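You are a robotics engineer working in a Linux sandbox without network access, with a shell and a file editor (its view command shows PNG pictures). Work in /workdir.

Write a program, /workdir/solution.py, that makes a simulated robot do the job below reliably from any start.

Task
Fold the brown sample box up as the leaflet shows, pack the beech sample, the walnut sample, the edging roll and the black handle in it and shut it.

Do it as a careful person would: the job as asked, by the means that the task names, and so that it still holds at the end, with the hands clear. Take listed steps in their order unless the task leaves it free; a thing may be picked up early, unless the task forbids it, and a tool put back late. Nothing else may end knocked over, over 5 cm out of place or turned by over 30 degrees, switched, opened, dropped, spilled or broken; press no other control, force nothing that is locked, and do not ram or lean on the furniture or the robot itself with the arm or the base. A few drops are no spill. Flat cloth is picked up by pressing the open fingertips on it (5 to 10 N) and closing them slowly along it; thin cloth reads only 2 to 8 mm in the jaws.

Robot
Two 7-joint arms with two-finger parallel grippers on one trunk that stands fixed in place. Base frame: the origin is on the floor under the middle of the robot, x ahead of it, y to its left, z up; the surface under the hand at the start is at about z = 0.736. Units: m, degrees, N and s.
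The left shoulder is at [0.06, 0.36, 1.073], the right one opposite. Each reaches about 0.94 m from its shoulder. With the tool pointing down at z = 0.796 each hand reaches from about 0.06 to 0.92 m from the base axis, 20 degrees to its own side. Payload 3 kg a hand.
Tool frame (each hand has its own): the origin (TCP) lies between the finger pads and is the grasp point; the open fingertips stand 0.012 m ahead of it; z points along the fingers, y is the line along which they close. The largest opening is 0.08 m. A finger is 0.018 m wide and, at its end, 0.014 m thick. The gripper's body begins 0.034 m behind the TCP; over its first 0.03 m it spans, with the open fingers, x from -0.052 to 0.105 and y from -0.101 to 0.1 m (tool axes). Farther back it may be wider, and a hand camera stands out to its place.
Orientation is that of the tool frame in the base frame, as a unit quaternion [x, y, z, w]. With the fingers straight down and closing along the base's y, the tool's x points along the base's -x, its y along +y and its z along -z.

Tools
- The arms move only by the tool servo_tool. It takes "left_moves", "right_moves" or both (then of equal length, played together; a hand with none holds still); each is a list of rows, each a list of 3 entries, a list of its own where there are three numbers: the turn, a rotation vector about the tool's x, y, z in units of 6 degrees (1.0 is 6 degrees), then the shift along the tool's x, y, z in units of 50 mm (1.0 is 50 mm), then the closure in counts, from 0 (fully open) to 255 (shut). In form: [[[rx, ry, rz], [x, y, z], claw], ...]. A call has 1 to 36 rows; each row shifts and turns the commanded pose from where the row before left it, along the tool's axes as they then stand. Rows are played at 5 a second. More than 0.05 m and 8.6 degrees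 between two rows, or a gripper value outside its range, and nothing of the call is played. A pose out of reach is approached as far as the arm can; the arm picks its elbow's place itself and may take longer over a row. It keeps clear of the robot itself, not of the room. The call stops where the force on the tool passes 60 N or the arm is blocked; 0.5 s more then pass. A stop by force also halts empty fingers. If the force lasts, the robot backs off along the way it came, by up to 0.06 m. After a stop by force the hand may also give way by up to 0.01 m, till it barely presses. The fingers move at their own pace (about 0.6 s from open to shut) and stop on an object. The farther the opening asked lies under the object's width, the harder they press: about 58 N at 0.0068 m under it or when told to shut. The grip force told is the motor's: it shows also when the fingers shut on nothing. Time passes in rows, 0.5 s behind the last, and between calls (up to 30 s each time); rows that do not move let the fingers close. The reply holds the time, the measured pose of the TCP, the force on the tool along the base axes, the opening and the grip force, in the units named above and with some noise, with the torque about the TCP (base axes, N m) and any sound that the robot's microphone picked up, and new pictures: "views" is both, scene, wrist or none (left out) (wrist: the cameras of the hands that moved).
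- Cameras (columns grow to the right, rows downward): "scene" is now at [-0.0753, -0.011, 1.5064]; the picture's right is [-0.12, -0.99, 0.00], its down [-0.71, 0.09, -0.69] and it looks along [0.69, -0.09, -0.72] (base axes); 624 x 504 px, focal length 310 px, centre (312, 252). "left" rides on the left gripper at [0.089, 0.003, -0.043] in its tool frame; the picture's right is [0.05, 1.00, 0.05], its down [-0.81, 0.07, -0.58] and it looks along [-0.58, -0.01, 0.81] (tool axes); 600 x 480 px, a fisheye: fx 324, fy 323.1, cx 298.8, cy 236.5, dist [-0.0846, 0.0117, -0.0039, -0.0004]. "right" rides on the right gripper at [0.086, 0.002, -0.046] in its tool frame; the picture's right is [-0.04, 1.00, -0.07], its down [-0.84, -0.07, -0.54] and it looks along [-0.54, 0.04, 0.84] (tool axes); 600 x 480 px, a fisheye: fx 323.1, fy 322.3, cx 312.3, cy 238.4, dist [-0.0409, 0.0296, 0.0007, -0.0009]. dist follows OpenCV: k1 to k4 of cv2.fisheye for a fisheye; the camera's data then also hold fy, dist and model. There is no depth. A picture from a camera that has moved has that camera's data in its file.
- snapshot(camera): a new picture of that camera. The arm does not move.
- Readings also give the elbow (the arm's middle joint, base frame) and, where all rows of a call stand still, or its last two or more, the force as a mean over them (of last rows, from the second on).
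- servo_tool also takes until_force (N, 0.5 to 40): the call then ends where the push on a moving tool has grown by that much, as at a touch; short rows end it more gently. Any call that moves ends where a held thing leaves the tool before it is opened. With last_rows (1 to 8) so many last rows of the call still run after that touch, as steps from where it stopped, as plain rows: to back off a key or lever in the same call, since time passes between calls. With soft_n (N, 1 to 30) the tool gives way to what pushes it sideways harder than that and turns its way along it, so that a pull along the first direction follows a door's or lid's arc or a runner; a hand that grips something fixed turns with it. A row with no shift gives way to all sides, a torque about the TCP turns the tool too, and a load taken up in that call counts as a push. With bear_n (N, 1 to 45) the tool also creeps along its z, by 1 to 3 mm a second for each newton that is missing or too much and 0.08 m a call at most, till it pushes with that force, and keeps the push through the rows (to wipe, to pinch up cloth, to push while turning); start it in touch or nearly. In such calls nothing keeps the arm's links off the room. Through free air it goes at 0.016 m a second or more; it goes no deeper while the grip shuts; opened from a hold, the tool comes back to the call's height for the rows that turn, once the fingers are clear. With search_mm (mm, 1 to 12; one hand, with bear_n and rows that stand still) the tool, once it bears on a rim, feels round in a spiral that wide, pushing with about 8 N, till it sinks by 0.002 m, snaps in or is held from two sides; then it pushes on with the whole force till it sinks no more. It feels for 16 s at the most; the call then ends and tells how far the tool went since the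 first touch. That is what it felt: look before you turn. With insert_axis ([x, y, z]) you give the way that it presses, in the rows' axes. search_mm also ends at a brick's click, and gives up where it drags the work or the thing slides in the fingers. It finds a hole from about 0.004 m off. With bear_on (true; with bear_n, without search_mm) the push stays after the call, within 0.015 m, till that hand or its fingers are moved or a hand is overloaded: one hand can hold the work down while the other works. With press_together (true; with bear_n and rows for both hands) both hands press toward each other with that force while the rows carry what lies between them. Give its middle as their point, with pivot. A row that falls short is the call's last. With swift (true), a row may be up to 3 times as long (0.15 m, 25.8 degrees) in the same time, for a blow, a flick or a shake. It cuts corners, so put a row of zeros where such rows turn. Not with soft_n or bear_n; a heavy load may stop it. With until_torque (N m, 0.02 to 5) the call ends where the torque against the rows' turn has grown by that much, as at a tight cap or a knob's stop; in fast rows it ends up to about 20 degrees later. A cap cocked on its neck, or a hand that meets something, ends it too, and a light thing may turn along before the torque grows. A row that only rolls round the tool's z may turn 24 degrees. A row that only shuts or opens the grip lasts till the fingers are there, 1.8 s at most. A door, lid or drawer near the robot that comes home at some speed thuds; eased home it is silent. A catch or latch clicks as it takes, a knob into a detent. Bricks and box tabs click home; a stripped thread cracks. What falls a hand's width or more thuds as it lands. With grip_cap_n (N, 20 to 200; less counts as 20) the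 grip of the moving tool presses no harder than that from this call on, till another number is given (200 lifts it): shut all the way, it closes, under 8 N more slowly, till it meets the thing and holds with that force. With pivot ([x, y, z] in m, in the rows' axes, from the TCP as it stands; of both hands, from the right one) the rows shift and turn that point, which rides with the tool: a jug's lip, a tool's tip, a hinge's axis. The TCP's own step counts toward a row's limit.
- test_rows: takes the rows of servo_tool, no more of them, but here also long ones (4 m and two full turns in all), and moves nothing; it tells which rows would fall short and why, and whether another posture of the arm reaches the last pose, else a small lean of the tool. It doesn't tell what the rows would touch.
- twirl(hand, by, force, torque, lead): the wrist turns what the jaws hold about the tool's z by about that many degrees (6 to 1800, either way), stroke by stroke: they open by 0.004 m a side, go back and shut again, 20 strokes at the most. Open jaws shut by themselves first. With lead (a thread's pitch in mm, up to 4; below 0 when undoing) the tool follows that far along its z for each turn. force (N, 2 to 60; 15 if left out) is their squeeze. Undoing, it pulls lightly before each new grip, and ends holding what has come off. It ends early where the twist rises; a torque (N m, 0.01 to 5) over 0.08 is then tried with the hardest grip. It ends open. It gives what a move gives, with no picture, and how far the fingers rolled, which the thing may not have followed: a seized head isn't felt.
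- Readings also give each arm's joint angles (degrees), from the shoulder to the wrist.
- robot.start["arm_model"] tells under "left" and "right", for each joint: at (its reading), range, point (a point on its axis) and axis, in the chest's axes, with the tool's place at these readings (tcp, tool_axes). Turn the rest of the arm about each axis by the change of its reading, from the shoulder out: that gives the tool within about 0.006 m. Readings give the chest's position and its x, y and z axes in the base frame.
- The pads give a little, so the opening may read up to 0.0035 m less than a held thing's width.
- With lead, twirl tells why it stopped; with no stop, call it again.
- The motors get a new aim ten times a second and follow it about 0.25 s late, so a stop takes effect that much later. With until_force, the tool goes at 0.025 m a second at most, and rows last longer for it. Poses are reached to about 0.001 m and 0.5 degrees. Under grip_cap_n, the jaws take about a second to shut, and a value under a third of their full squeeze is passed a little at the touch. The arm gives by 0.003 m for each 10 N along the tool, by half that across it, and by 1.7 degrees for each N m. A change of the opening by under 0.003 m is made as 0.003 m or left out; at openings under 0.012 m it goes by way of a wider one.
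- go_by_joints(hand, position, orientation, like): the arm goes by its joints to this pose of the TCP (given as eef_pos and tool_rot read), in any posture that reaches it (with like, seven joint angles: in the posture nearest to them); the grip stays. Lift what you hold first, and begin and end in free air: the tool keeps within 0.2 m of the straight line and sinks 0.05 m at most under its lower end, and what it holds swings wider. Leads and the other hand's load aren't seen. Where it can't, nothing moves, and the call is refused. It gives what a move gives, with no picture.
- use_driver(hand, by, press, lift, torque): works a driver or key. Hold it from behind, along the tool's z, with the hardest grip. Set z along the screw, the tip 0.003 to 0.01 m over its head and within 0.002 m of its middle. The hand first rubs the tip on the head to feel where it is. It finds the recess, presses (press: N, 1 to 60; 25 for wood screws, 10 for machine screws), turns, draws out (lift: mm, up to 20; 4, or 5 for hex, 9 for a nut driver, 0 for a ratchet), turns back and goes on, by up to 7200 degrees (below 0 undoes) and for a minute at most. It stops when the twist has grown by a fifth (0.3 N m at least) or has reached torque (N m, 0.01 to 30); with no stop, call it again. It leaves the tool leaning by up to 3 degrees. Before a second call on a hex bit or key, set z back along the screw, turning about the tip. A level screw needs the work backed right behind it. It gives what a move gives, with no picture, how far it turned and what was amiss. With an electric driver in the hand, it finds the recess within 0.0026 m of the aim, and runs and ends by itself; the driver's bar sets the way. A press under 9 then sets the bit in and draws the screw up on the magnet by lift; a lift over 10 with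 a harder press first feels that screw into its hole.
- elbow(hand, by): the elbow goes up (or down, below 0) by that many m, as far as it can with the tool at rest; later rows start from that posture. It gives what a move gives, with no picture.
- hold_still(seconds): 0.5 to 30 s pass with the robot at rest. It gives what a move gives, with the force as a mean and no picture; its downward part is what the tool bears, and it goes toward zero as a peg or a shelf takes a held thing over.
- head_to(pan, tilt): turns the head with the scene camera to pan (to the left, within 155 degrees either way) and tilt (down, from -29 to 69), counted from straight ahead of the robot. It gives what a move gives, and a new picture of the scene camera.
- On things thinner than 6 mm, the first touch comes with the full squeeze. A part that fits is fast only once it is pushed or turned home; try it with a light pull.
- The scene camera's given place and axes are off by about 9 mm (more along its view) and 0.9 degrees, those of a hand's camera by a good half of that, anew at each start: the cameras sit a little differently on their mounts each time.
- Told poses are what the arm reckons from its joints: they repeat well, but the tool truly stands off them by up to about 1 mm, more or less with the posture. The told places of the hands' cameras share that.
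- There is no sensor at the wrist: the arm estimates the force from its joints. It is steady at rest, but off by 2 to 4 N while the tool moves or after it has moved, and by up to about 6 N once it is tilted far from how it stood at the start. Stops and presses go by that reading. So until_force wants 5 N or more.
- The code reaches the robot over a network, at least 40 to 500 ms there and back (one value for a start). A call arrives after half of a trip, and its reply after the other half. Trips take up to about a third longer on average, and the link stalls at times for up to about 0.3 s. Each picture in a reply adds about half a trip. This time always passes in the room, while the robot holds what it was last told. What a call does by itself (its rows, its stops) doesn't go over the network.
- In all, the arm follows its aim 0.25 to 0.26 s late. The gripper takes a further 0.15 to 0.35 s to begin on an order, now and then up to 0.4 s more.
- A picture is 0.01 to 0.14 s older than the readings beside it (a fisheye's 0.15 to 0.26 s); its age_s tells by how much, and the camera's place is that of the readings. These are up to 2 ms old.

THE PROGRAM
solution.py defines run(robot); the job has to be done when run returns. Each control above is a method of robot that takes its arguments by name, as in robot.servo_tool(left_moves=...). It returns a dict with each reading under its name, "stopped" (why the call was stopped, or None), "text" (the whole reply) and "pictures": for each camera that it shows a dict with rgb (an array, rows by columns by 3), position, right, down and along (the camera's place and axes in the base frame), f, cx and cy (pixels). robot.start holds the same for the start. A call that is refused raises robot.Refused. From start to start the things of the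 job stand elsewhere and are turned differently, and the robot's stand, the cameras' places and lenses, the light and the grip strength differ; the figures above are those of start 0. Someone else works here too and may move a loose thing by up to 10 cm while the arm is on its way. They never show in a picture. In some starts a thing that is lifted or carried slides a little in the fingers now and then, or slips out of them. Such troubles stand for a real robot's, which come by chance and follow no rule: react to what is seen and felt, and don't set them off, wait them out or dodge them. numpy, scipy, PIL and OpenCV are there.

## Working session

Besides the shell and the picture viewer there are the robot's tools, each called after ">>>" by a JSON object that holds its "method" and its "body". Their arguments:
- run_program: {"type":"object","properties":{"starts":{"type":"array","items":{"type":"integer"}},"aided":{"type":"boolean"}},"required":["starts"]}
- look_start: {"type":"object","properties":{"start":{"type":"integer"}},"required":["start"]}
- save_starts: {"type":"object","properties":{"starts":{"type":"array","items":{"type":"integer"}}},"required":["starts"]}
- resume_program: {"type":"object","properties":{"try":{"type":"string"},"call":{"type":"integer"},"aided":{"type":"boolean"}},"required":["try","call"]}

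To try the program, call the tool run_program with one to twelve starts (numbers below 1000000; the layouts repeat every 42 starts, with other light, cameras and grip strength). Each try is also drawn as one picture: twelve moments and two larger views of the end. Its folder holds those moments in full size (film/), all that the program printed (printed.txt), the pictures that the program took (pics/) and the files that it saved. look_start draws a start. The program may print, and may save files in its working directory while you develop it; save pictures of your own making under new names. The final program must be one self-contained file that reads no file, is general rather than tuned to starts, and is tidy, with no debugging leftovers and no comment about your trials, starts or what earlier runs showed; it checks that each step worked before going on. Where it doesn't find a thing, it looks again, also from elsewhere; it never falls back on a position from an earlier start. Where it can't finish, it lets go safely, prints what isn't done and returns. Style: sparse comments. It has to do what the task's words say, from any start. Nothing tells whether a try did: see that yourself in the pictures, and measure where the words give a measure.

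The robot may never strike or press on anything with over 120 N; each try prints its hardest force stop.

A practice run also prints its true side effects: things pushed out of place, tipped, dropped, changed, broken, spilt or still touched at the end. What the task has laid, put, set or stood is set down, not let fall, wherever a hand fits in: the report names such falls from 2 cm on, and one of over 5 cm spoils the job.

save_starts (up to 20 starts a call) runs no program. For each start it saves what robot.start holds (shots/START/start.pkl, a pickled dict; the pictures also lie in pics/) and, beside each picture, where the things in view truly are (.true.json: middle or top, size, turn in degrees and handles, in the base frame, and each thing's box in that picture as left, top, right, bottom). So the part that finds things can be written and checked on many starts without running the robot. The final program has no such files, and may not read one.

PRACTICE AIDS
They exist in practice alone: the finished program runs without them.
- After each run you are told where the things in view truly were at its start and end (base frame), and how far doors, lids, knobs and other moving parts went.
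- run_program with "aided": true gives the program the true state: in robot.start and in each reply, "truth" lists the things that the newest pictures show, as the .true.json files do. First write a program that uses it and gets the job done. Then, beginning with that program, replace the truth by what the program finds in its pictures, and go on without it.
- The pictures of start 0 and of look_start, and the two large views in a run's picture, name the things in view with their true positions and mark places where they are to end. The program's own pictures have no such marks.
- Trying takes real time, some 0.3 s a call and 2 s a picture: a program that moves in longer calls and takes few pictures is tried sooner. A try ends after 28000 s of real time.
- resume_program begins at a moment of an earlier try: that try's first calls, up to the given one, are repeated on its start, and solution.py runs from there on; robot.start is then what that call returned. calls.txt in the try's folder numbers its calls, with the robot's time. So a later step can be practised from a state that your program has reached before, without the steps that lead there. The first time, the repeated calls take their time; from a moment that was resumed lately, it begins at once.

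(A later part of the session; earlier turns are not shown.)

```bash
cd /workdir; dev/t 66_95 448 463; echo; dev/t 66_95 485 492; echo; dev/t 66_103 250 275;  echo; dev/t 66_103 293 304
```

```text
449 pinch box -0 1 2 y0 t0
450 lower
451 pinch
452 pinch r:g2.7
453 fold_back box -1 -19 3 y0 t1 r:g1.9
454 fold_back
455 fold_back box 3 -3 2 y0 t0 r:e 3.5 -1.9 11.6 r:F -2 -11 25
456 fold_back r:e 3.5 -1.8 14.6 r:F -5 -12 32
457 fold_back
458 fold_back hold_ t851
459 fold_back
460 fold_back
461 let_go r:F -2 1 -2
462 rise r:e -0.9 -0.2 -0.5
463 fold_back

485 pinch
486 pinch r:g2.4
487 fold_back back=-2 box 0 -10 42 y-0 t28
488 fold_back
489 fold_back back=36 lid=13 box 1 0 4 y-0 t1
490 fold_back r:e 0.2 0.1 4.4 r:F -4 -0 6
491 fold_back back=90 lid=9 box 1 0 2 y-0 t0
492 fold_back hold_ t922

250 pinch
251 pinch r:g2.8
252 travel l:e 0.2 -0.8 0.7
255 fold_front side-=82 back=-2 box 5 2 14 y0 t6
256 fold_front side-=84 box 3 4 13 y0 t6 l:e 1.1 -2.1 -0.6 l:F -0 -4 -1 r:e -0.8 1.5 -1.4
257 fold_front side-=91 front=6 top=7 inner=6 back=0 box 2 3 2 y1 t0 l:e 1.2 -3.9 2.0 l:F 0 -9 -3 r:e 0.7 0.9 21.7 r:F -2 17 47
258 fold_front front=-0 top=5 inner=-2 l:e 0.2 0.5 -1.1 l:F -0 -1 -2
259 fold_front r:e 0.7 -0.6 21.4 r:F -1 11 46
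260 fold_front box 1 1 2 y1 t0
261 fold_front
262 fold_front l:e 0.5 -0.8 -0.1
263 fold_front
264 fold_front r:F -2 7 43
265 fold_front r:e 0.4 -1.9 21.1 r:g2.2
266 fold_front
267 fold_front ear+-=94 l:g3.0
268 fold_front ear+-=90 l:F 1 3 -3
269 fold_front
270 fold_front side+=90 l:e -1.4 0.1 3.4 l:F -2 2 8
271 fold_front l:e -1.4 0.1 7.3 l:F 2 4 18
272 fold_front l:e -1.4 -0.0 10.3 l:F 4 5 24
273 fold_front l:e -1.5 -0.1 13.2 l:F 7 7 33 r:F -2 1 39
274 fold_front ear+-=87 box 2 -1 2 y1 t0 l:F -0 -2 1
275 stand_back snaps t580

293 lower
294 pinch
295 pinch r:g2.8
296 travel
297 settle go_by t629
300 fold_front side-=81 front=-7 top=3 back=-2 box 3 2 27 y0 t9 l:e -0.7 -1.4 2.4 l:F 6 -0 15 l:g31.7
301 fold_front side-=79 front=-1 top=7 inner=-0 box 1 2 25 y-1 t11 l:e -0.5 0.1 0.4 l:F 1 -3 -1
302 fold_front side-=90 front=10 top=13 inner=4 back=0 box 1 1 2 y0 t0 r:e -0.6 0.1 4.4 r:F 0 0 8
303 fold_front ear+-=88 ear--=89 front=75 top=15 inner=6 box 3 3 2 y1 t0
304 fold_front ear+-=90 front=90 top=44 inner=13 l:e -0.7 0.7 1.7 l:F -2 0 4
```

```bash
cd /workdir; ls; ls src dev; wc -l src/*.py; cat dev/final; cat dev/build
```

```text
__pycache__
dev
lib.py
pics
runs
shots
solution.py
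src
start0
steps.py
dev:
a.png
b.png
build
c.png
ck
d
dry.py
ed.py
final
kin.py
lay.py
lib_v1.py
lk.py
m.png
m.py
opt.py
p
plot.py
q
s.py
sides1.py
slots.py
solution_058.py
src_v052
stands.pkl
steps_v1.py
t
t_drag.py
tr.py
v1.py
v10.py
v11.py
v12.py
v13.py
v2.py
v3.py
v4.py
v5.py
v6.py
v7.py
v8.py
v9.py
x
x_cling.py
x_cling2.py
x_head.py

src:
a_robot.py
b_model.py
c_vision.py
d_items.py
e_place.py
f_job.py
z_dev.py
  247 src/a_robot.py
   95 src/b_model.py
  286 src/c_vision.py
   87 src/d_items.py
  192 src/e_place.py
  644 src/f_job.py
  152 src/z_dev.py
 1703 total
#!/bin/bash
cd /workdir; cat src/[a-y]_*.py > solution.py; python3 -c "import ast;ast.parse(open('solution.py').read())"; awk 'length>120{print FILENAME":"FNR": long"}' src/[a-y]_*.py; wc -l solution.py
#!/bin/bash
# build [extra python line]
cd /workdir; cat src/[a-y]_*.py src/z_dev.py > solution.py; echo "$1" >> solution.py; python3 -c "import ast;ast.parse(open('solution.py').read())"
```

```bash
cd /workdir; cat src/a_robot.py src/b_model.py
```

```text
"""Folds the sample box, packs the four samples into it and shuts it.

Lengths are in mm and angles in degrees. The box frame has its origin on the bench under the middle
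of the base, y toward the lid and z up.
"""
from contextlib import suppress
from copy import copy
from functools import cached_property, lru_cache, partial
from itertools import product

import cv2
import numpy as np
from scipy.ndimage import map_coordinates, maximum_filter
from scipy.optimize import least_squares
from scipy.spatial.transform import Rotation

TIP = (0, 0, 12)
UP = np.array([0.0, 0.0, 1.0])


class Failed(Exception):
    pass


def cs(angle):
    return np.cos(np.radians(angle)), np.sin(np.radians(angle))


def turn(vector):
    return cv2.Rodrigues(np.radians(np.asarray(vector, float)))[0]


def turn_vector(R):
    return Rotation.from_matrix(R).as_rotvec(degrees=True)


def rx(angle):
    return turn((angle, 0, 0))


def ry(angle):
    return turn((0, angle, 0))


def rz(angle):
    return turn((0, 0, angle))


def wrap(angle, middle=0.0, period=360.0):
    return (angle - middle + period / 2) % period - period / 2 + middle


def down(azimuth, lean=0, roll=0):
    """Tool down with its camera toward azimuth; the body leans that way and rolls to the left of it."""
    return rz(azimuth) @ rx(-roll) @ ry(lean) @ np.diag([1.0, -1.0, -1.0])


def pose(point=(0, 0, 0), R=np.eye(3), at=(0, 0, 0)):
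    """The pose with rotation R that brings its own point `at` to `point`."""
    T = np.eye(4)
    T[:3, :3] = R
    T[:3, 3] = np.asarray(point, float) - R @ np.asarray(at, float)
    return T


def apply(T, points):
    return np.asarray(points, float) @ T[:3, :3].T + T[:3, 3]


def inverse(T):
    return pose((0, 0, 0), T[:3, :3].T, T[:3, 3])


def heading(T):
    return np.degrees(np.arctan2(T[1, 0], T[0, 0]))


def blend(A, B, share):
    R = A[:3, :3] @ turn(share * turn_vector(A[:3, :3].T @ B[:3, :3]))
    return pose(A[:3, 3] + share * (B[:3, 3] - A[:3, 3]), R)


class Hand:
    """One arm. A path is a list of (pose, opening); an opening of None keeps the jaws as they are."""

    def __init__(self, rig, name):
        self.rig, self.name = rig, name
        self.side = 1 if name == 'left' else -1
        self.model = {key: np.array(value, float) for key, value in rig.arm_model[name].items()}
        self.mid_azimuth = 110 if name == 'left' else 250
        self.mount = np.eye(4)
        self.card_colour = None
        self.picked_at = None
        self.aim, self.jaw = self.pose, self.gap

    @property
    def pose(self):
        reply = self.rig.reply
        R = Rotation.from_quat(reply[self.name + '_tool_rot']).as_matrix()
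        return pose(1000 * np.array(reply[self.name + '_eef_pos']), R)

    @property
    def force(self):
        return np.array(self.rig.reply[self.name + '_force'])

    @property
    def gap(self):
        return 1000 * self.rig.reply[self.name + '_finger_gap']

    @property
    def joints(self):
        return np.array(self.rig.reply[self.name + '_joint angles'])

    @property
    def give(self):
        return apply(self.pose, TIP) - apply(self.aim, TIP)

    def forward(self, joints):
        model, T = self.model, self.rig.chest
        points, axes = [], []
        for point, axis, angle in zip(1000 * model['point'], model['axis'], joints - model['at']):
            points.append(apply(T, point))
            axes.append(T[:3, :3] @ axis)
            T = T @ pose(point, turn(axis * angle / np.linalg.norm(axis)), point)
        return T @ pose(1000 * model['tcp'], model['tool_axes'].T), np.array(points), np.array(axes)

    def posture(self, T):
        """Joint angles for T with the elbow up and a little outward, or None if it is out of reach."""
        low, high = self.model['range'].T
        low, high = low + (3, 3, 3, 38, 3, 3, 3), high - 3
        way = T[:3, 3] - apply(self.rig.chest, 1000 * self.model['point'][0])
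        bearing = np.degrees(np.arctan2(way[1], way[0]))
        wrist = -self.side * (bearing + 180 - wrap(heading(T), self.mid_azimuth))
        for swivel in (np.interp(np.hypot(*way[:2]), (400, 580), (15, 35)), 10, -10):
            joints = np.clip([-self.side * bearing - swivel, 35, swivel, 110, 0, 35, wrist], low, high)
            for _ in range(30):
                now, points, axes = self.forward(joints)
                error = np.r_[T[:3, 3] - now[:3, 3], 4 * turn_vector(T[:3, :3] @ now[:3, :3].T)]
                if np.linalg.norm(error) < 0.5:
                    return joints
                J = np.c_[np.radians(np.cross(axes, now[:3, 3] - points)), 4 * axes].T
                J[:, 2] = 0
                step = J.T @ np.linalg.solve(J @ J.T + 0.05 * np.eye(6), error)
                joints = np.clip(joints + step * min(1, 15 / np.abs(step).max()), low, high)
        return None

    def reaches(self, *poses):
        return all(self.posture(T) is not None for T in poses)

    def move(self, *path, **options):
        return self.rig.move({self: path}, **options)

    def shift(self, by, jaw=None, **options):
        return self.move((pose(by) @ self.aim, jaw), **options)

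    def grip(self, jaw, **options):
        return self.move((self.aim, jaw), **options)

    def lower(self, T, jaw=None):
        """Goes to T gently. False if something is in the way."""
        stopped = self.move((T, jaw), step=4, until_force=10, may_stop=True)
        return not stopped and self.give[2] < 3

    def route(self, T, jaw=None):
        """A straight path to T that turns the wrist the way its range allows."""
        first, last = (wrap(heading(P), self.mid_azimuth) for P in (self.aim, T))
        A, B = (pose(P[:3, 3], rz(-heading(P)) @ P[:3, :3]) for P in (self.aim, T))
        path = []
        for share in np.linspace(0, 1, 2 + int(abs(last - first) / 60))[1:]:
            P = blend(A, B, share)
            path.append((pose(P[:3, 3], rz(first + share * (last - first)) @ P[:3, :3]), jaw))
        return path

    def travel(self, T, jaw=None):
        self.move(*self.route(T, jaw))
        self.settle()

    def settle(self):
        """In free air: brings the elbow clear of the bench and the other arm, and the tool onto its aim."""
        joints = self.posture(self.aim)
        if joints is None:
            return
        elbow_way = self.forward(joints)[1][3] - self.forward(self.joints)[1][3]
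        if np.linalg.norm(elbow_way) > 45 or np.linalg.norm(self.give) > 1.8:
            with suppress(Failed):
                self.rig.call('go_by_joints', hand=self.name, position=(self.aim[:3, 3] / 1000).tolist(),
                              orientation=Rotation.from_matrix(self.aim[:3, :3]).as_quat().tolist(),
                              like=joints.tolist())


class Rig:
    def __init__(self, robot):
        self.robot, self.reply = robot, robot.start
        self.arm_model = robot.start['arm_model']
        self.chest = pose(1000 * np.array(self.reply['chest position']), np.array(self.reply['chest axes']).T)
        self.left, self.right = Hand(self, 'left'), Hand(self, 'right')
        self.clicks = 0

    def call(self, tool, **arguments):
        try:
            reply = getattr(self.robot, tool)(**arguments)
        except self.robot.Refused as refusal:
            raise Failed(f'{tool} was refused: {refusal}') from None
        if 'left_eef_pos' in reply:
            self.reply = reply
        self.clicks += sum(line.count('click') for line in reply['text'].splitlines() if 'heard' in line)
        return reply

    def wait(self, seconds):
        self.call('hold_still', seconds=seconds)

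    def move(self, paths, step=45.0, swing=8.0, may_stop=False, **options):
        """Plays the hands' paths together, waypoint by waypoint. Returns why it stopped, if it did."""
        rows = {hand: [] for hand in paths}
        for index in range(max(map(len, paths.values()))):
            goals = {hand: path[min(index, len(path) - 1)] for hand, path in paths.items()}
            changes = {hand: inverse(hand.aim) @ goals[hand][0] for hand in paths}
            turns = {hand: turn_vector(changes[hand][:3, :3]) for hand in paths}
            count = max(max(np.linalg.norm(changes[hand][:3, 3]) / step, np.linalg.norm(turns[hand]) / swing)
                        for hand in paths)
            count = max(1, int(np.ceil(count - 1e-6)))
            for hand, (goal, jaw) in goals.items():
                hand.aim, hand.jaw = goal, hand.jaw if jaw is None else jaw
                closure = int(round(np.clip(255 * (1 - hand.jaw / 80), 0, 255)))
                for row in range(count):
                    shift = turn(turns[hand] * row / count).T @ changes[hand][:3, 3] / count
                    rows[hand].append([(turns[hand] / count / 6).tolist(), (shift / 50).tolist(), closure])
        stopped = None
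        try:
            for first in range(0, len(next(iter(rows.values()))), 36):
                moves = {hand.name + '_moves': rows[hand][first:first + 36] for hand in paths}
                reply = self.call('servo_tool', **moves, **options)
                stopped = reply['stopped']
                if stopped and may_stop:
                    break
                if stopped:
                    raise Failed(f'a move was stopped: {stopped}')
            if not stopped and any(np.linalg.norm(hand.give) > 22 for hand in paths):
                raise Failed('a hand fell short of its aim')
        except Failed:
            for hand in paths:
                hand.aim = hand.pose
            raise
        for hand in paths:
            if stopped or hand.name + ' hand out of reach' in reply['text']:
                hand.aim = hand.pose
        return stopped


CARD = 3.0
WALL = 49.2
SIDE_X, EAR_Y, END_Y, WING_X, LID_Y, FLAP_Y = 86.5, 78.2, 81.6, 81.9, 130.8, 284.1


def mirrored(half):
    return half + [(-x, y) for x, y in reversed(half)]


def cut_blank():
    """Panel: (parent, a point of its crease, the direction it points in, outline), all lying flat."""
    panels = {
        'base': (None, (0, 0), 0, mirrored([(SIDE_X, -END_Y), (SIDE_X, END_Y)])),
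        'front': ('base', (0, -END_Y), -90, mirrored([(88.3, -END_Y), (88.3, -130.5)])),
        'top': ('front', (0, -130.5), -90, mirrored([(84.5, -130.5), (84.5, -137.4)])),
        'inner': ('top', (0, -137.4), -90, mirrored([(83.8, -137.4), (81, -183.5), (65, -183.5), (65, -186.7),
                                                     (31, -186.7), (31, -183.5)])),
        'back': ('base', (0, END_Y), 90, mirrored([(87, END_Y), (87, LID_Y)])),
        'lid': ('back', (0, LID_Y), 90, mirrored([(WING_X, LID_Y), (WING_X, FLAP_Y)])),
        'flap': ('lid', (0, FLAP_Y), 90, mirrored([(78, FLAP_Y), (66.4, 325.5)])),
    }
    wing = [(WING_X, 137), (90, 138.9), (100, 145.6), (110, 158), (123.6, 182), (123.6, 261.7), (WING_X, 278.3)]
    ears = {e: [(90.5, EAR_Y), (90.5, end), (123.8, end), (133.8, end - 20), (133.8, EAR_Y)]
            for e, end in ((-1, 136.7), (1, 134.6))}
    for s in (1, -1):
        side = [(SIDE_X, -EAR_Y), (SIDE_X + WALL, -EAR_Y), (SIDE_X + WALL, EAR_Y), (SIDE_X, EAR_Y)]
        panels['side', s] = ('base', (s * SIDE_X, 0), 90 - 90 * s, [(s * x, y) for x, y in side])
        panels['wing', s] = ('lid', (s * WING_X, 0), 90 - 90 * s, [(s * x, y) for x, y in wing])
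        for e in (1, -1):
            panels['ear', s, e] = (('side', s), (0, e * EAR_Y), 90 * e, [(s * x, e * y) for x, y in ears[e]])
    return panels


PANELS = cut_blank()


def carried_by(name):
    return [name] + [child for other, panel in PANELS.items() if panel[0] == name for child in carried_by(other)]


def panel_frames(folds):
    frames = {None: np.eye(4)}
    for name, (parent, crease, direction, _) in PANELS.items():
        c, s = cs(direction)
        pivot = (*crease, CARD / 2)
        frames[name] = frames[parent] @ pose(pivot, turn(folds[name] * np.array([s, -c, 0])), pivot)
    return frames


def shell(x, y, z, spacing=9):
    axes = [np.linspace(a, b, 2 + int(abs(b - a) / spacing)) for a, b in (x, y, z)]
    grid = np.stack(np.meshgrid(*axes, indexing='ij'), -1)
    outer = np.ones(grid.shape[:3], bool)
    outer[1:-1, 1:-1, 1:-1] = False
    return grid[outer]


BODY = [((-22, 22), (-101, 101), (-100, -34)), ((-32, 32), (-60, 60), (-100, -45)),
        ((-52, -20), (-28, 28), (-95, -45)), ((-48, 48), (-48, 48), (-260, -100))]
BRACKET = [((70, 105), (-22, 22), (-72, -42)), ((30, 85), (-15, 15), (-100, -70))]
BODY_POINTS = np.concatenate([shell(*block, spacing=16) for block in BODY + BRACKET])


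def finger_blocks(jaw):
    blocks = [((-9, 9), (jaw / 2, jaw / 2 + 14), (-14, 12)), ((-10, 10), (jaw / 2, jaw / 2 + 26), (-34, -14))]
    return blocks + [(x, (-y[1], -y[0]), z) for x, y, z in blocks]


def gripper_points(jaw):
    return np.concatenate([BODY_POINTS] + [shell(*block) for block in finger_blocks(jaw)])


class Block:
    """A thing on the bench: a frame under its middle with x along it, and its length, width and height."""

    def __init__(self, frame, size):
        self.frame, self.size = frame, np.array(size, float)

    @property
    def place(self):
        return self.frame[:3, 3]

    def points(self):
        length, width, height = self.size
        return apply(self.frame, shell((-length / 2, length / 2), (-width / 2, width / 2), (0, height), 12))

    def distance(self, points):
        excess = np.abs(apply(inverse(self.frame), points) - UP * self.size / 2) - self.size / 2
        return (np.linalg.norm(np.maximum(excess, 0), axis=-1) + np.minimum(excess.max(-1), 0)).min(-1)


def clearance(points, blocks):
    return np.min([block.distance(points) for block in blocks], axis=0)
```

```bash
cd /workdir; cat src/d_items.py src/e_place.py
```

```text
# Each item's usual size, and its colour less that of the card.
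ITEMS = {'beech sample': ((60, 45, 18), (0.38, 0.14, -0.04)), 'walnut sample': ((60, 45, 18), (-0.22, 0.14, -0.04)),
         'edging roll': ((48, 48, 19.5), (0.55, -0.15, -0.24)), 'black handle': ((80, 20, 12), (-0.6, -0.15, -0.24))}
SURVEY_SPOTS = [((700, -40), 195), ((700, -250), 180), ((520, -260), 180), ((520, -80), 180)]


def item_marks(name, size, eye=None):
    """The edges of an item's top, and of its foot on the sides that face the eye."""
    length, width, height = size
    if name == 'edging roll':
        rim = circle(np.zeros(3), length / 2, 24)[:, :2]
        lines = [rim, 0.46 * rim[::-2]]
    elif name == 'black handle':
        outline = mirrored([(40, -10), (40, -2), (37, -2), (37, 10), (26, 10), (26, -2)])
        lines = [np.array(outline + outline[:1]) * (length / 80, 1)]
    else:
        lines = [ring(-length / 2, length / 2, -width / 2, width / 2)]
    marks = np.concatenate([trace(line, height, 5) for line in lines])
    if eye is None or name == 'edging roll':
        return marks
    facing = np.sum(np.cross(marks[:, 3:6], UP) * (eye - marks[:, :3]), axis=1) > 0.15 * eye[2]
    return np.r_[marks, marks[facing] * (1, 1, 0, 1, 1, 1, 1)]


def circle(place, radius, count=36):
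    return place + radius * np.column_stack([*cs(np.linspace(0, 360, count + 1)), np.zeros(count + 1)])


def item_colours(view, name, frame):
    marks = item_marks(name, ITEMS[name][0])
    within = marks[:, :3] + (3.5 if name == 'black handle' else 7) * np.cross(UP, marks[:, 3:6])
    return view.colour_at(apply(frame, within)), view.colour_at(circle(frame[:3, 3], 50))


def fit_item(view, name, frame, card, reach=6, swing=7.5):
    """The item's best fit within `reach` and `swing` of a frame, and a score for its edges and its colour."""
    usual, colour = np.array(ITEMS[name][0]), card + ITEMS[name][1]
    yaws = [0] if name == 'edging roll' else np.arange(-swing, swing + 1, 7.5)
    contours, results = view.contours, []
    for start in [frame, frame @ pose((0, -6, 0), rz(180))][:2 if name == 'black handle' else 1]:
        marks = item_marks(name, usual, apply(inverse(start), view.eye))
        for guess, scale in product(sweep(contours, marks, start, reach, 2.5, yaws, 3.0, 2), (0.94, 0.98, 1.02, 1.06)):
            size = usual * (scale, scale, 1)
            marks = item_marks(name, size, apply(inverse(guess), view.eye))
            T = sweep(contours, marks, guess, 3, 1, (-5, -2.5, 0, 2.5, 5), 2.0)[0]
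            seen = agreement(contours, moved(T, marks), 2.0)
            results.append((Block(T, size), seen.sum() / max(len(seen), 0.75 * len(marks))))
    item, score = max(results, key=lambda result: result[1])
    own, ground = item_colours(view, name, item.frame)
    ground_is_card = np.linalg.norm((ground - card)[1:]) < 0.04
    tint = np.interp(own[0], OVEREXPOSED, (0.09, 0.2))
    own[0] += card[0] - ground[0] - (0.1 if ground_is_card else 0.3)
    unlike = np.linalg.norm((own - colour) / (0.5 if name == 'black handle' else 0.2, tint, tint))
    return item, score - 0.2 * max(0, unlike - 1.3)


def edges_run_on(view, name, item):
    """How far the edges go on past the item's ends, as those of a longer thing would."""
    marks = item_marks(name, item.size, apply(inverse(item.frame), view.eye))
    ends = [item.frame @ pose((s * item.size[0], 0, 0)) for s in (1, -1)]
    return max(agreement(view.contours, moved(T, marks), 2.0).sum() for T in ends) / len(marks)


def in_sight(view, place):
    return sample(view.clear, view.project(circle(place, 45))).all() and np.linalg.norm(place - view.eye) < 480


def search_item(views, plan, name, card, bench, allowed):
    """The item's best fit anywhere on the bench where `allowed` says it can be, and its score."""
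    usual, colour = ITEMS[name]
    middle = pose((670, -100, plan.level))
    yaws = np.arange(0, {'edging roll': 1, 'black handle': 360}.get(name, 180), 12)
    ground, results = cv2.blur(plan.colour, (5, 5)), [(None, 0.0)]
    for T in sweep(plan.toned(card + colour - bench), item_marks(name, usual)[::2], middle, 430, 5, yaws, 1.5, 60):
        place = T[:3, 3]
        nearest = sorted((view for view in views if in_sight(view, place)),
                         key=lambda view: np.linalg.norm(view.eye - place))[:2]
        round_it = sample(ground, plan.project(circle(place, 55)))
        plain = np.linalg.norm((round_it[:, None] - (bench, card))[..., 1:], axis=2).min(1) < 0.06
        if nearest and len(results) < 10 and plain.mean() > 0.35 and allowed(place):
            items, scores = zip(*(fit_item(view, name, T, card) for view in nearest))
            apart = np.linalg.norm(items[0].place - items[-1].place)
            doubt = 0.01 * max(0, apart - 5) + max(0, edges_run_on(nearest[0], name, items[0]) - 0.15)
            results.append((items[0], np.mean(scores) - doubt - 0.3 * max(0, 0.7 - plain.mean())))
    return max(results, key=lambda result: result[1])


class Workplace:
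    """What is known of the box and the things round it, and the ways of finding it out."""

    def __init__(self, robot):
        self.rig = Rig(robot)
        self.left, self.right = self.rig.left, self.rig.right
        self.hands = {1: self.left, -1: self.right}
        self.box = pose((0, 0, 736))
        self.folds = dict.fromkeys(PANELS, 0.0)
        self.stand, self.items = None, {}

    @property
    def yaw(self):
        return wrap(heading(self.box), 60)

    def on_bench(self, x, y, yaw):
        return pose((x, y, self.box[2, 3]), rz(yaw))

    def at(self, point, R, jaw=None, tip=TIP):
        return self.box @ pose(point, R, tip), jaw

    def shift(self, hand, by, **options):
        hand.shift(self.box[:3, :3] @ np.array(by, float), **options)

    def height(self, hand, tip=TIP):
        return apply(hand.pose, tip)[2] - self.box[2, 3]

    def rise(self, hand, height=130):
        if self.height(hand) < height - 2:
            hand.shift(UP * (height + self.box[2, 3] - apply(hand.aim, TIP)[2]))

    def rest(self, *hands):
        for hand in hands:
            self.rise(hand)
        self.rig.move({hand: hand.route(pose((440, 560 * hand.side, self.box[2, 3] + 260), down(180)), 80)
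                       for hand in hands})

    def require(self, holds, problem):
        if not holds:
            raise Failed(problem)

    def touch(self, hand, spot, R, jaw=60, level=CARD):
        """Sets the fingertips on the card at a known level, which also tells the bench's height."""
        tip = (9 if R[2, 0] < -0.05 else 0, 0, 12)
        hand.move(self.at((*spot, level + 55), R, jaw, tip), self.at((*spot, level + 9), R, jaw, tip))
        hand.move(self.at((*spot, level - 3), R, jaw, tip), step=1.5)
        for _ in range(3):
            if hand.give[2] > 1.8:
                break
            hand.shift(-3 * UP, step=1.5)
        self.require(hand.give[2] > 1.8, 'the fingers did not meet the card')
        if level == CARD:
            self.box = pose(UP * (self.height(hand, tip) - CARD)) @ self.box

    def view(self, hand=None):
        camera, hidden = hand.name if hand else 'scene', []
        self.rig.wait(0.5)
        picture = self.rig.call('snapshot', camera=camera)['pictures'][camera]
        for other in (self.left, self.right):
            blocks = finger_blocks(other.gap) + ([] if other is hand else BODY + BRACKET)
            hidden += [apply(other.pose, shell(*np.add(block, (-4, 4)), spacing=30)) for block in blocks]
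        return View(picture, hand.mount if hand else np.eye(4), hidden)

    def hover(self, hand, point, azimuth, height=190):
        """A view from as nearly above the point as the arm comes with ease."""
        shoulder = apply(self.rig.chest, 1000 * hand.model['point'][0])[:2]
        way = np.minimum(point[:2], 700) - shoulder
        x, y = shoulder + way * min(1, 720 / np.linalg.norm(way))
        hand.travel(pose((x, y, self.box[2, 3] + height), down(azimuth), TIP), 80)
        return self.view(hand)

    def marks(self, view, names=PANELS, folds=None):
        return box_marks(folds or self.folds, apply(inverse(self.box), view.eye), names)

    def measure_fold(self, view, name, angles=range(0, 125, 2)):
        def support(angle):
            marks = self.marks(view, [name] if name[0] == 'side' else carried_by(name), {**self.folds, name: angle})
            seen = agreement(view, moved(self.box, marks))
            return seen.sum() / (len(seen) + 4) - 1e-4 * abs(angle - self.folds[name])

        self.folds[name] = max(angles, key=support)
        return self.folds[name]

    def look(self, hand, *changed):
        """Finds the box by the panels that have not changed, then the fold angles of those that have."""
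        view = self.view(hand)
        loose = [('side', s) for s in (1, -1) if self.folds['side', s] > 45 > self.folds['front']]
        moving = [name for parent in (*changed, *loose) for name in carried_by(parent)]
        marks = self.marks(view, [name for name in PANELS if name not in moving])
        box, score = locate(view, marks, self.box, 18, 6, (-3, 0, 3), 4.0, trust=0.01)
        if score < 0.55:
            far, far_score = locate(view, marks, self.box, 120, 10, np.arange(-30, 31, 5), 5.0)
            if far_score > score + 0.15:
                box, score = far, far_score
        self.require(score > 0.35, 'the box is not where it should be')
        self.box = box
        for name in changed:
            self.measure_fold(view, name, range(-40 if name[0] == 'ear' else 0, 125, 2))
        return view

    def find_box(self):
        """Finds the box roughly with the head's camera."""
        for pan, tilt in ((3, 48), (20, 52), (-14, 44)):
            self.rig.call('head_to', pan=pan, tilt=tilt)
            view = self.view()
            marks = box_marks(self.folds, 1000 * UP)
            box, score = locate(view, marks[marks[:, 6] == 0], self.on_bench(600, 120, 0), 300, 15,
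                                np.arange(0, 360, 6), 3.0)
            if score > 0.4:
                self.box = box
                return view
        raise Failed('the box was not found')

    def find_stand(self, scene, views):
        rough, _ = locate(scene, STAND_MARKS, self.on_bench(850, 150, 0), 300, 12, np.arange(-16, 17, 4), 2.0)
        view = max(views, key=lambda view: len(agreement(view, moved(rough, STAND_MARKS))))
        foot, score = locate(view, STAND_MARKS, rough, 48, 6, (-3, 0, 3), 3.0)
        self.require(score > 0.5, "the leaflet's stand was not found")
        self.stand = Block(foot @ pose(R=ry(27), at=(-100, 0, 0)), (200, 420, 297))

    def search(self, views, names, least):
        """Finds items in the views, the clearest first. Returns the names of those that it did not find."""
        plan, missing = Plan(views, self.box[2, 3]), list(names)
        spots = shell((450, 800), (-300, 150), (0, 1))
        beside_box = np.any(np.abs(apply(inverse(self.box), spots)[:, :2] - (0, 70)) > (140, 260), axis=1)
        colours = self.right.card_colour, plan.colour_at(spots[beside_box])

        def vacant(place):
            known = [item for name, item in self.items.items() if name not in missing]
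            return clearance([place + 8 * UP], [self.stand] + known) > 4

        while missing:
            fits = {name: search_item(views, plan, name, *colours, vacant) for name in missing}
            name = max(fits, key=lambda name: fits[name][1])
            if fits[name][1] < least:
                break
            self.items[name] = fits[name][0]
            missing.remove(name)
        return missing

    def find_items(self, names, views=()):
        right, views = self.right, list(views)
        self.rest(self.left)
        self.rise(right)
        over_box = [(apply(self.box, (0, y, 0)), azimuth) for y, azimuth in ((10, 280), (-120, 200), (-60, 330))]
        further = [((660, -380), 215), ((640, -200), 270), ((420, -180), 300)]
        for spots, least in (([] if views else SURVEY_SPOTS, 0.45), (over_box, 0.42), (further, 0.33)):
            views += [self.hover(right, spot, azimuth, 200) for spot, azimuth in spots]
            names = self.search(views, names, least)
            if not names:
                return
        raise Failed(f'the {names[0]} was not found')

    def sees_item(self, hand, name):
        """Whether an item lies about where it should. The nearer its fit, the fainter it may be."""
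        expected = self.items[name]
        item, score = fit_item(self.view(hand), name, expected.frame, hand.card_colour, 15, 30)
        seen = score > min(0.42, 0.22 + 0.018 * np.linalg.norm(item.place - expected.place))
        if seen:
            self.items[name] = item
        return seen

    def find_item(self, hand, name):
        if not self.sees_item(hand, name):
            self.find_items([name])

    def survey(self):
        left, right = self.left, self.right
        self.rest(left, right)
        scene = self.find_box()
        views = {left: [self.hover(left, apply(self.box, (0, y, 0)), azimuth)
                        for y, azimuth in ((160, 185), (-40, 185), (20, 35))]}
        self.box = max((locate(view, FLAT_MARKS, self.box @ flip, 45, 7.5, (-4, 0, 4), 4.0)
                        for view, flip in product(views[left], (pose(), pose((0, 140, 0), rz(180))))),
                       key=lambda found: found[1])[0]
        R = down(120 - self.yaw)
        left.travel(*self.at((0, 30, 45), R, 60))
        self.require(not left.lower(*self.at((0, 30, -35), R)), 'the fingers did not meet the card')
        self.box = pose(UP * (self.height(left) - CARD)) @ self.box
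        self.touch(left, (0, 30), R)
        self.rest(left)
        spots = [(apply(self.box, (0, 120, 0)), 325), (apply(self.box, (0, -40, 0)), 215)] + SURVEY_SPOTS
        views[right] = [self.hover(right, spot, azimuth, 200) for spot, azimuth in spots]
        self.box, score = calibrate(views, self.box)
        self.require(score > 0.6, 'the cameras do not agree on the blank')
        for hand, own in views.items():
            hand.mount = own[0].mount
            hand.card_colour = Plan(own, self.box[2, 3]).colour_at(apply(self.box, shell((-70, 70), (-70, 70), (0, 1))))
        self.find_stand(scene, views[left] + views[right])
        self.find_items(ITEMS, views[right])
```

```bash
cd /workdir; sed -n 1,330p src/f_job.py
```

```text
SIDES_PLACE, FRONT_PLACE, WINGS_PLACE, LID_PLACE = (540, 110, 100), (500, 140, 128), (660, 100, 100), (550, 70, 10)
SLOTS = {'beech sample': (-16, 40, 274), 'walnut sample': (10, -28, 285),
         'edging roll': (51, 22, 207), 'black handle': (-53, -20, 282)}
AJAR = {'back': 78, 'lid': 52, 'flap': 58}
DWELL = 7


def lid_point(back, lid, along, inward=0.0):
    (cb, sb), (c, s) = cs(back), cs(back + lid)
    return np.array([0, END_Y + WALL * cb + along * c - inward * s, CARD / 2 + WALL * sb + along * s + inward * c])


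class Job(Workplace):
    # Holding and moving the box

    def hold(self, hand, spot, R, against=(0, 0), force=33, level=CARD):
        free = hand.force
        self.touch(hand, spot, R, level=level)
        hand.shift(-force / 3 * UP, step=4)
        felt = self.box[:3, :3].T @ hand.force
        deeper = np.clip((force - felt[2] + free[2]) / 2.5, -3, 19 - hand.give[2])
        self.shift(hand, (*(felt[:2] + 3 * np.array(against)) / 3.5, -deeper), step=3)

    def pinch(self, s, y, azimuth, lean=0, z=30):
        hand, R = self.hands[s], down(azimuth, lean)
        hand.move(self.at((s * 90, y, 80), R, 50), self.at((s * 90, y, 62), R, 50), step=20)
        self.require(hand.lower(*self.at((s * 88, y, z), R)), 'the fingers did not pass the side wall')
        hand.move(self.at((s * SIDE_X, y, z), R, 25))
        hand.grip(0, grip_cap_n=30, may_stop=True)
        self.require(1 < hand.gap < 6, 'the side wall is not between the fingers')

    def let_go(self, hand, height=90):
        hand.grip(50, may_stop=True)
        self.rise(hand, height)

    def carry(self, place):
        hand, first, last = self.right, self.box, self.on_bench(*place)
        grasp = inverse(first) @ hand.aim
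        count = 1 + int(max(abs(place[2] - self.yaw) / 4, np.linalg.norm(last[:3, 3] - first[:3, 3]) / 15))
        hand.move(*[(pose(UP) @ blend(first, last, k / count) @ grasp, None) for k in range(1, count + 1)],
                  may_stop=True)
        reached = hand.aim @ inverse(grasp)
        self.box = self.on_bench(*reached[:2, 3], heading(reached))

    def place_box(self, place):
        right, goal = self.right, self.on_bench(*place)
        for _ in range(4):
            if np.linalg.norm(self.box[:3, 3] - goal[:3, 3]) < 20 and abs(self.yaw - place[2]) < 5:
                return
            azimuth, y = (90, 30) if min(self.yaw, place[2]) > 75 else (270, -30)
            y, lean = (y, 10) if place is SIDES_PLACE else (0, 0)
            self.rest(self.left)
            right.travel(*self.at((-70, y, 130), down(azimuth, lean), 80))
            self.look(right)
            self.pinch(-1, y, azimuth, lean)
            if self.folds['side', 1] < 45:
                self.carry(self.first_place())
            self.carry(place)
            self.let_go(right)
            right.travel(*self.at((-50, y, 130), down(azimuth), 80))
            self.look(right)
        raise Failed('the box could not be moved into place')

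    def first_place(self):
        return (np.interp(self.yaw, (60, 100, 145), (580, 540, 500)),
                np.interp(self.yaw, (20, 70, 110, 145), (150, 110, 110, 130)), self.yaw)

    def first_fold(self):
        """Where along the first side the right hand works and how it is turned; where and how the left holds."""
        if self.yaw > 90:
            return 50, 90, (55, -22), down(-30, 15)
        if self.yaw > 40:
            return -50, 90 if self.yaw > 75 else 270, (55, 28), down(30, 15)
        return -50, 270, (52, 68), down(60, 15)

    def slide_blank(self):
        """Draws the blank nearer under the fingertips if the first fold is out of reach."""
        left = self.left
        for _ in range(10):
            self.hover(left, apply(self.box, (0, 30, 0)), 180, 150)
            self.look(left)
            along, azimuth, spot, R = self.first_fold()
            side = self.hinge(('side', -1), along, azimuth)
            holds = [self.at((*spot, z), R)[0] for z in (0, 130)]
            if (left.reaches(*holds) and self.right.reaches(side(65, 0)[0], side(0, 0)[0], side(-45, 0, 15)[0])
                    and self.stand.distance(apply(holds[0], BODY_POINTS)) > 8):
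                return
            way = self.on_bench(*self.first_place())[:3, 3] - self.box[:3, 3]
            self.hold(left, (0, 30), down(180 - self.yaw, 10), force=22)
            left.shift(way * min(1, 60 / np.linalg.norm(way)), step=4)
            self.rise(left, 40)
        raise Failed('the blank lies out of reach')

    # Folding

    def hinge(self, name, along, azimuth):
        """Gives waypoints for the shut fingers' inner edge: (out from the crease, up, roll outward)."""
        _, crease, direction, _ = PANELS[name]
        frame = pose((crease[0] or along, crease[1] or along, 0), rz(direction))
        tip = (0, -14 * np.sign(cs(azimuth - direction)[1]), 12)
        return lambda out, up, roll=0: (self.box @ frame @ pose((out, 0, up), ry(roll) @ down(azimuth - direction), tip), 0)

    def lever(self, hand, name, spot, width, squeeze):
        """Lifts a flat panel's edge by the friction of a fingertip pressed against it."""
        outward = self.box[:3, :3] @ rz(PANELS[name][2])[:, 0]
        hand.move(spot(width + 10, 25), spot(width + 10, 8), step=25)
        hand.move(spot(width + 10, -2), step=1.2)
        bench = self.height(hand)
        hand.move(spot(width + 7, bench - 0.5), step=3)
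        free, reach = hand.force @ outward, width - 2
        for _ in range(6):
            hand.move(spot(reach, bench - 1), step=3)
            give = hand.give @ outward
            pressed = (give + (hand.force @ outward - free) / 3.4) / 2
            if pressed > squeeze:
                break
            reach = max(width - 16, reach - squeeze - 0.9 + max(pressed, 0))
        crease, radius = reach + give - width, width - give

        def arc(angle, extra=0):
            c, s = cs(angle)
            return spot(crease + (radius + extra) * c + CARD * s, bench - 1.2 + (radius + extra) * s, 0.15 * angle)

        hand.move(*[arc(angle) for angle in range(6, 49, 6)], *[arc(48)] * 12)
        hand.move(arc(36, 2), arc(26, 6), spot(crease + width + 6, 12, 8))
        self.box = pose(np.clip(crease, -5, 5) * outward) @ self.box

    def fold_over(self, hand, spot, width, top):
        """Pushes a lifted panel on to the angle `top` and keeps it there while the crease sets."""
        def push(angle):
            c, s = cs(angle)
            roll = np.interp(angle, (20, 50, 95, 125, 160), (14, 22, 26, 24, 17))
            return spot((width - 10) * c + 1.5 * s, 1.5 + (width - 10) * s - 1.5 * c, roll)

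        hand.move(spot(width + 4, 6, 10), spot(width - 6, 7, 12), *map(push, np.linspace(20, top - 12, 9)), step=6)
        hand.move(push(top), step=3)
        self.rig.wait(DWELL)
        hand.move(*map(push, np.linspace(top, top / 2, 5)), step=10)
        hand.move(spot(40, 40, 25), spot(45, 80, 10), spot(42, 110, 10))

    def stand_up(self, hand, name, along, azimuth, width, top, least):
        middle = self.hinge(name, along / 5 if name[0] == 'side' else along, azimuth)
        spot = self.hinge(name, along, azimuth)
        hand.travel(*spot(width + 10, 110))
        if self.folds[name]:
            self.measure_fold(self.view(hand), name)
        for squeeze in (3.5, 4.5):
            if self.folds[name] < 22:
                self.lever(hand, name, middle, width, squeeze)
            self.folds[name] = 0.57 * top
            self.fold_over(hand, spot, width, top)
            if self.measure_fold(self.view(hand), name) > least:
                return
        raise Failed('a panel does not stand up')

    def fold_side(self, s):
        if s < 0:
            self.slide_blank()
            along, azimuth, spot, R = self.first_fold()
        else:
            self.place_box(SIDES_PLACE)
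            along, azimuth, spot, R = -52, 90, (-40, 35), down(150)
        holder = self.hands[-s]
        holder.travel(*self.at((*spot, 130), R, 80))
        self.look(holder)
        self.hold(holder, spot, R, (s, 0))
        self.stand_up(self.hands[s], ('side', s), along, azimuth, WALL, 161, 78)
        self.folds['ear', s, 1] = self.folds['ear', s, -1] = -26
        self.shift(self.hands[s], (s * 60, 0, 0))
        self.rise(holder, 100)

    def fold_ear(self, s, e):
        hand, outward, top = self.hands[s], np.array([0.0, e, 0.0]), 153 + 3 * e
        c, sn = cs(86)
        upward, inward = np.array([s * c, 0, sn]), np.array([-s * sn, 0, c])

        def push(angle, up, roll, jaw, off=0, radius=43):
            c, sn = cs(angle)
            behind = 1.5 + off + 7 * abs(c) + 9 * abs(sn)
            point = (s * SIDE_X, e * EAR_Y, 1.5) + up * upward + radius * (c * outward + sn * inward)
            return self.at(point + behind * (sn * outward - c * inward), ry(s * roll) @ down(90), jaw,
                           (0, -s * (jaw / 2 + 7), 12))

        def over(angle, up=25):
            return push(angle, up, 5, 52, radius=40)

        self.place_box(SIDES_PLACE)
        self.part_hands()
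        self.rig.move({other: other.route(*self.at((side * 160, side * s * e * 90, 120), down(90), 50))
                       for side, other in self.hands.items()})
        self.left.settle()
        self.right.settle()
        self.look(self.hands[s * e])
        self.pinch(-s, -e * 45, 90)
        hand.move(push(-30, 85, 19, 0, 10), push(-30, 21, 19, 0, 10), step=20)
        hand.move(*[push(angle, 21, 19, 0) for angle in range(-30, 81, 10)])
        hand.move(push(88, 24, 8, 0), push(88, 24, 6, 26), *[push(88, 24, 5, 52)] * 2)
        hand.move(*map(over, np.linspace(100, top, 6)))
        self.rig.wait(DWELL)
        hand.move(*map(over, np.linspace(top, 60, 6)), over(60, 100))
        self.folds['ear', s, e] = 90
        self.let_go(self.hands[-s])
        self.part_hands()
        self.shift(self.hands[-s], (-s * 130, 0, 0))
        hand.move(self.at((s * 50, 10 + 35 * e, 130), down(90), 80))
        self.look(hand, ('side', s), ('ear', s, e))
        self.require(self.folds['ear', s, e] > 70, 'the ear does not stay in')

    def part_hands(self):
        paths = {}
        for s, hand in self.hands.items():
            way = max(0, 170 - s * apply(inverse(self.box), hand.aim[:3, 3])[0])
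            paths[hand] = [(pose(s * way * self.box[:3, 0]) @ hand.aim, None)]
        self.rig.move(paths)

    def fold_front(self):
        left, right = self.left, self.right
        self.place_box(FRONT_PLACE)
        right.travel(*self.at((-80, 45, 110), down(90, 20)))
        self.pinch(-1, 45, 90, 20)
        holding = right.aim

        def outer(x, y, z, roll, jaw):
            return self.at((x, y, z), rx(roll) @ down(0), jaw, (0, -jaw / 2 - 14, 12))

        def inner(y, z, roll, jaw, closed=None):
            return self.at((30, y, z), rx(roll) @ down(0), jaw if closed is None else closed, (0, jaw / 2, 12))

        def lift(by):
            return pose(self.box[:3, :3] @ (0.08 * max(by, 0), 0, by)) @ holding, None

        def wall(angle):
            radius, (c, s) = np.interp(angle, (15, 40, 60, 90), (93, 91, 91, 92)), cs(angle)
            return outer(np.interp(angle, (30, 90), (-18, 30)), -END_Y - radius * c, radius * s,
                         min(30, 0.4 * angle + 17), np.interp(angle, (45, 85), (0, 44)))

        def rim(angle):
            c, s = cs(angle)
            return outer(30, -83 + 42 * s - 1.5 * c, 50.4 + 42 * c + 1.5 * s, 30, 44)

        left.travel(*self.at((40, -200, 120), down(0), 80))
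        self.look(left)
        self.rig.move({left: [outer(-18, -195, 60, 20, 0), outer(-18, -195, 13, 20, 0)], right: [lift(0), lift(40)]},
                      step=15)
        left.move(outer(-18, -178, 13, 20, 0), step=5)
        self.rig.move({left: [outer(-18, -173, 22, 22, 0)], right: [lift(-4)]}, step=5)
        left.move(*map(wall, range(15, 86, 5)))
        left.move(*map(rim, range(6, 61, 6)))
        for step in ((-88, 38, 30, 44), (-86, 32, 26, 44), (-86, 30, 18, 44), (-86, 28, 10, 39), (-85, 26, 0, 34),
                     (-84, 20, 0, 28), (-84, 10, -3, 28)):
            left.move(inner(*step), step=6, swing=4, grip_cap_n=200)
            self.require(left.give[2] < 9, 'the inner wall jams')
        clicks = self.rig.clicks
        left.move(*[inner(-83, 10, -3, 20, 0)] * 3, may_stop=True)
        left.move(*[inner(-83, 10, 0, jaw, 0) for jaw in (14, 14, 14, 10, 10)], may_stop=True)
        left.move(*[inner(-83, 10, 0, 10, 0)] * 3, grip_cap_n=20, may_stop=True)
        for z in (0, -4, -7, -10):
            left.move(inner(-83, z, 0, 10, 0), step=1.5, may_stop=True)
            if left.force[2] > 38:
                break
        left.grip(40, may_stop=True)
        self.require(self.rig.clicks > clicks, 'the tabs did not click home')
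        self.folds.update({name: 90 for wall in ('front', ('side', 1), ('side', -1)) for name in carried_by(wall)})
        self.rise(left)
        self.look(left)
        self.rest(left)
        self.let_go(right)

    def fold_wing(self, s):
        holder = self.hands[-s]
        spot, R = ((68, 200), down(0, 18)) if s < 0 else ((-45, 165), down(180, 15))
        self.place_box(WINGS_PLACE)
        self.part_hands()
        holder.travel(*self.at((*spot, 130), R, 80))
        self.look(holder)
        self.hold(holder, spot, R, (s, 0))
        self.stand_up(self.hands[s], ('wing', s), 240 + 5 * s, 90, 42.1, 158, 80)
        self.shift(self.hands[s], (s * 60, 0, 0))
        self.rise(holder)

    def fold_flap(self):
        left, right = self.left, self.right
        self.place_box(LID_PLACE)
        right.travel(*self.at((0, 150, 130), down(270), 80))
        self.look(right)
        self.hold(right, (0, 145), down(270, 10), (0, 1))
        self.stand_up(left, 'flap', 0, 180, 41.9, 102, 40)
        self.shift(left, (0, 60, 20))
        self.rise(right)

    def behind_lid(self, back, lid, roll, along, jaw=0):
        """The left fingers under the lid: by their shanks while it is low, then by their tips."""
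        R = rx(-roll) @ down(180)
        if back + lid + roll < 90:
            point = lid_point(back, lid, 155, -1.5) + (155 - along) * R[:, 2]
        else:
            point = lid_point(back, lid, along, -1.5)
        return self.at(point, R, jaw, (0, -13 - jaw / 2, 12))

    def lid_swing(self, back, jaw=0):
        return self.behind_lid(back, 0, np.interp(back, (25, 40), (50, 58)),
                               np.interp(back, (25, 45, 90), (140, 120, 85)), jaw)

    def fold_back(self):
        left, right = self.left, self.right
        self.place_box(LID_PLACE)
        right.travel(*self.at((-70, -20, 130), down(270), 80))
        self.look(right)
        self.pinch(-1, -40, 270, z=33)
        holding, edge = right.aim, apply(self.box, (0, -83, 0))

        def tipped(angle, waypoint):
            return pose(edge, turn(angle * self.box[:3, 0]), edge) @ waypoint[0], waypoint[1]

        def under(angle, back, lid, along):
            return tipped(angle, self.behind_lid(back, lid, 58 + angle, along))

        self.rig.move({right: [tipped(angle, (holding, None)) for angle in range(4, 29, 4)],
                       left: [self.at((0, 330, 120), rx(-58) @ down(180), 0)]})
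        left.move(under(28, -14, 0, 170), under(28, -14, 0, 140), under(28, -3, 0, 138), step=15)
        shares = np.linspace(0, 1, 9)[1:]
        self.rig.move({right: [tipped(28 - 28 * u, (holding, None)) for u in shares],
                       left: [under(28 - 28 * u, 43 * u - 3, 8 * u, 138 - 18 * u) for u in shares]}, step=5)
        right.shift(-3 * UP)
        left.move(*[self.behind_lid(back, 8, 58, np.interp(back, (40, 85), (120, 85))) for back in range(45, 91, 5)])
        self.rig.wait(DWELL)
        left.move(*map(self.lid_swing, range(90, 24, -5)))
        left.move(self.at((0, 340, 120), rx(-45) @ down(180)), self.at((0, 380, 130), down(180)))
```

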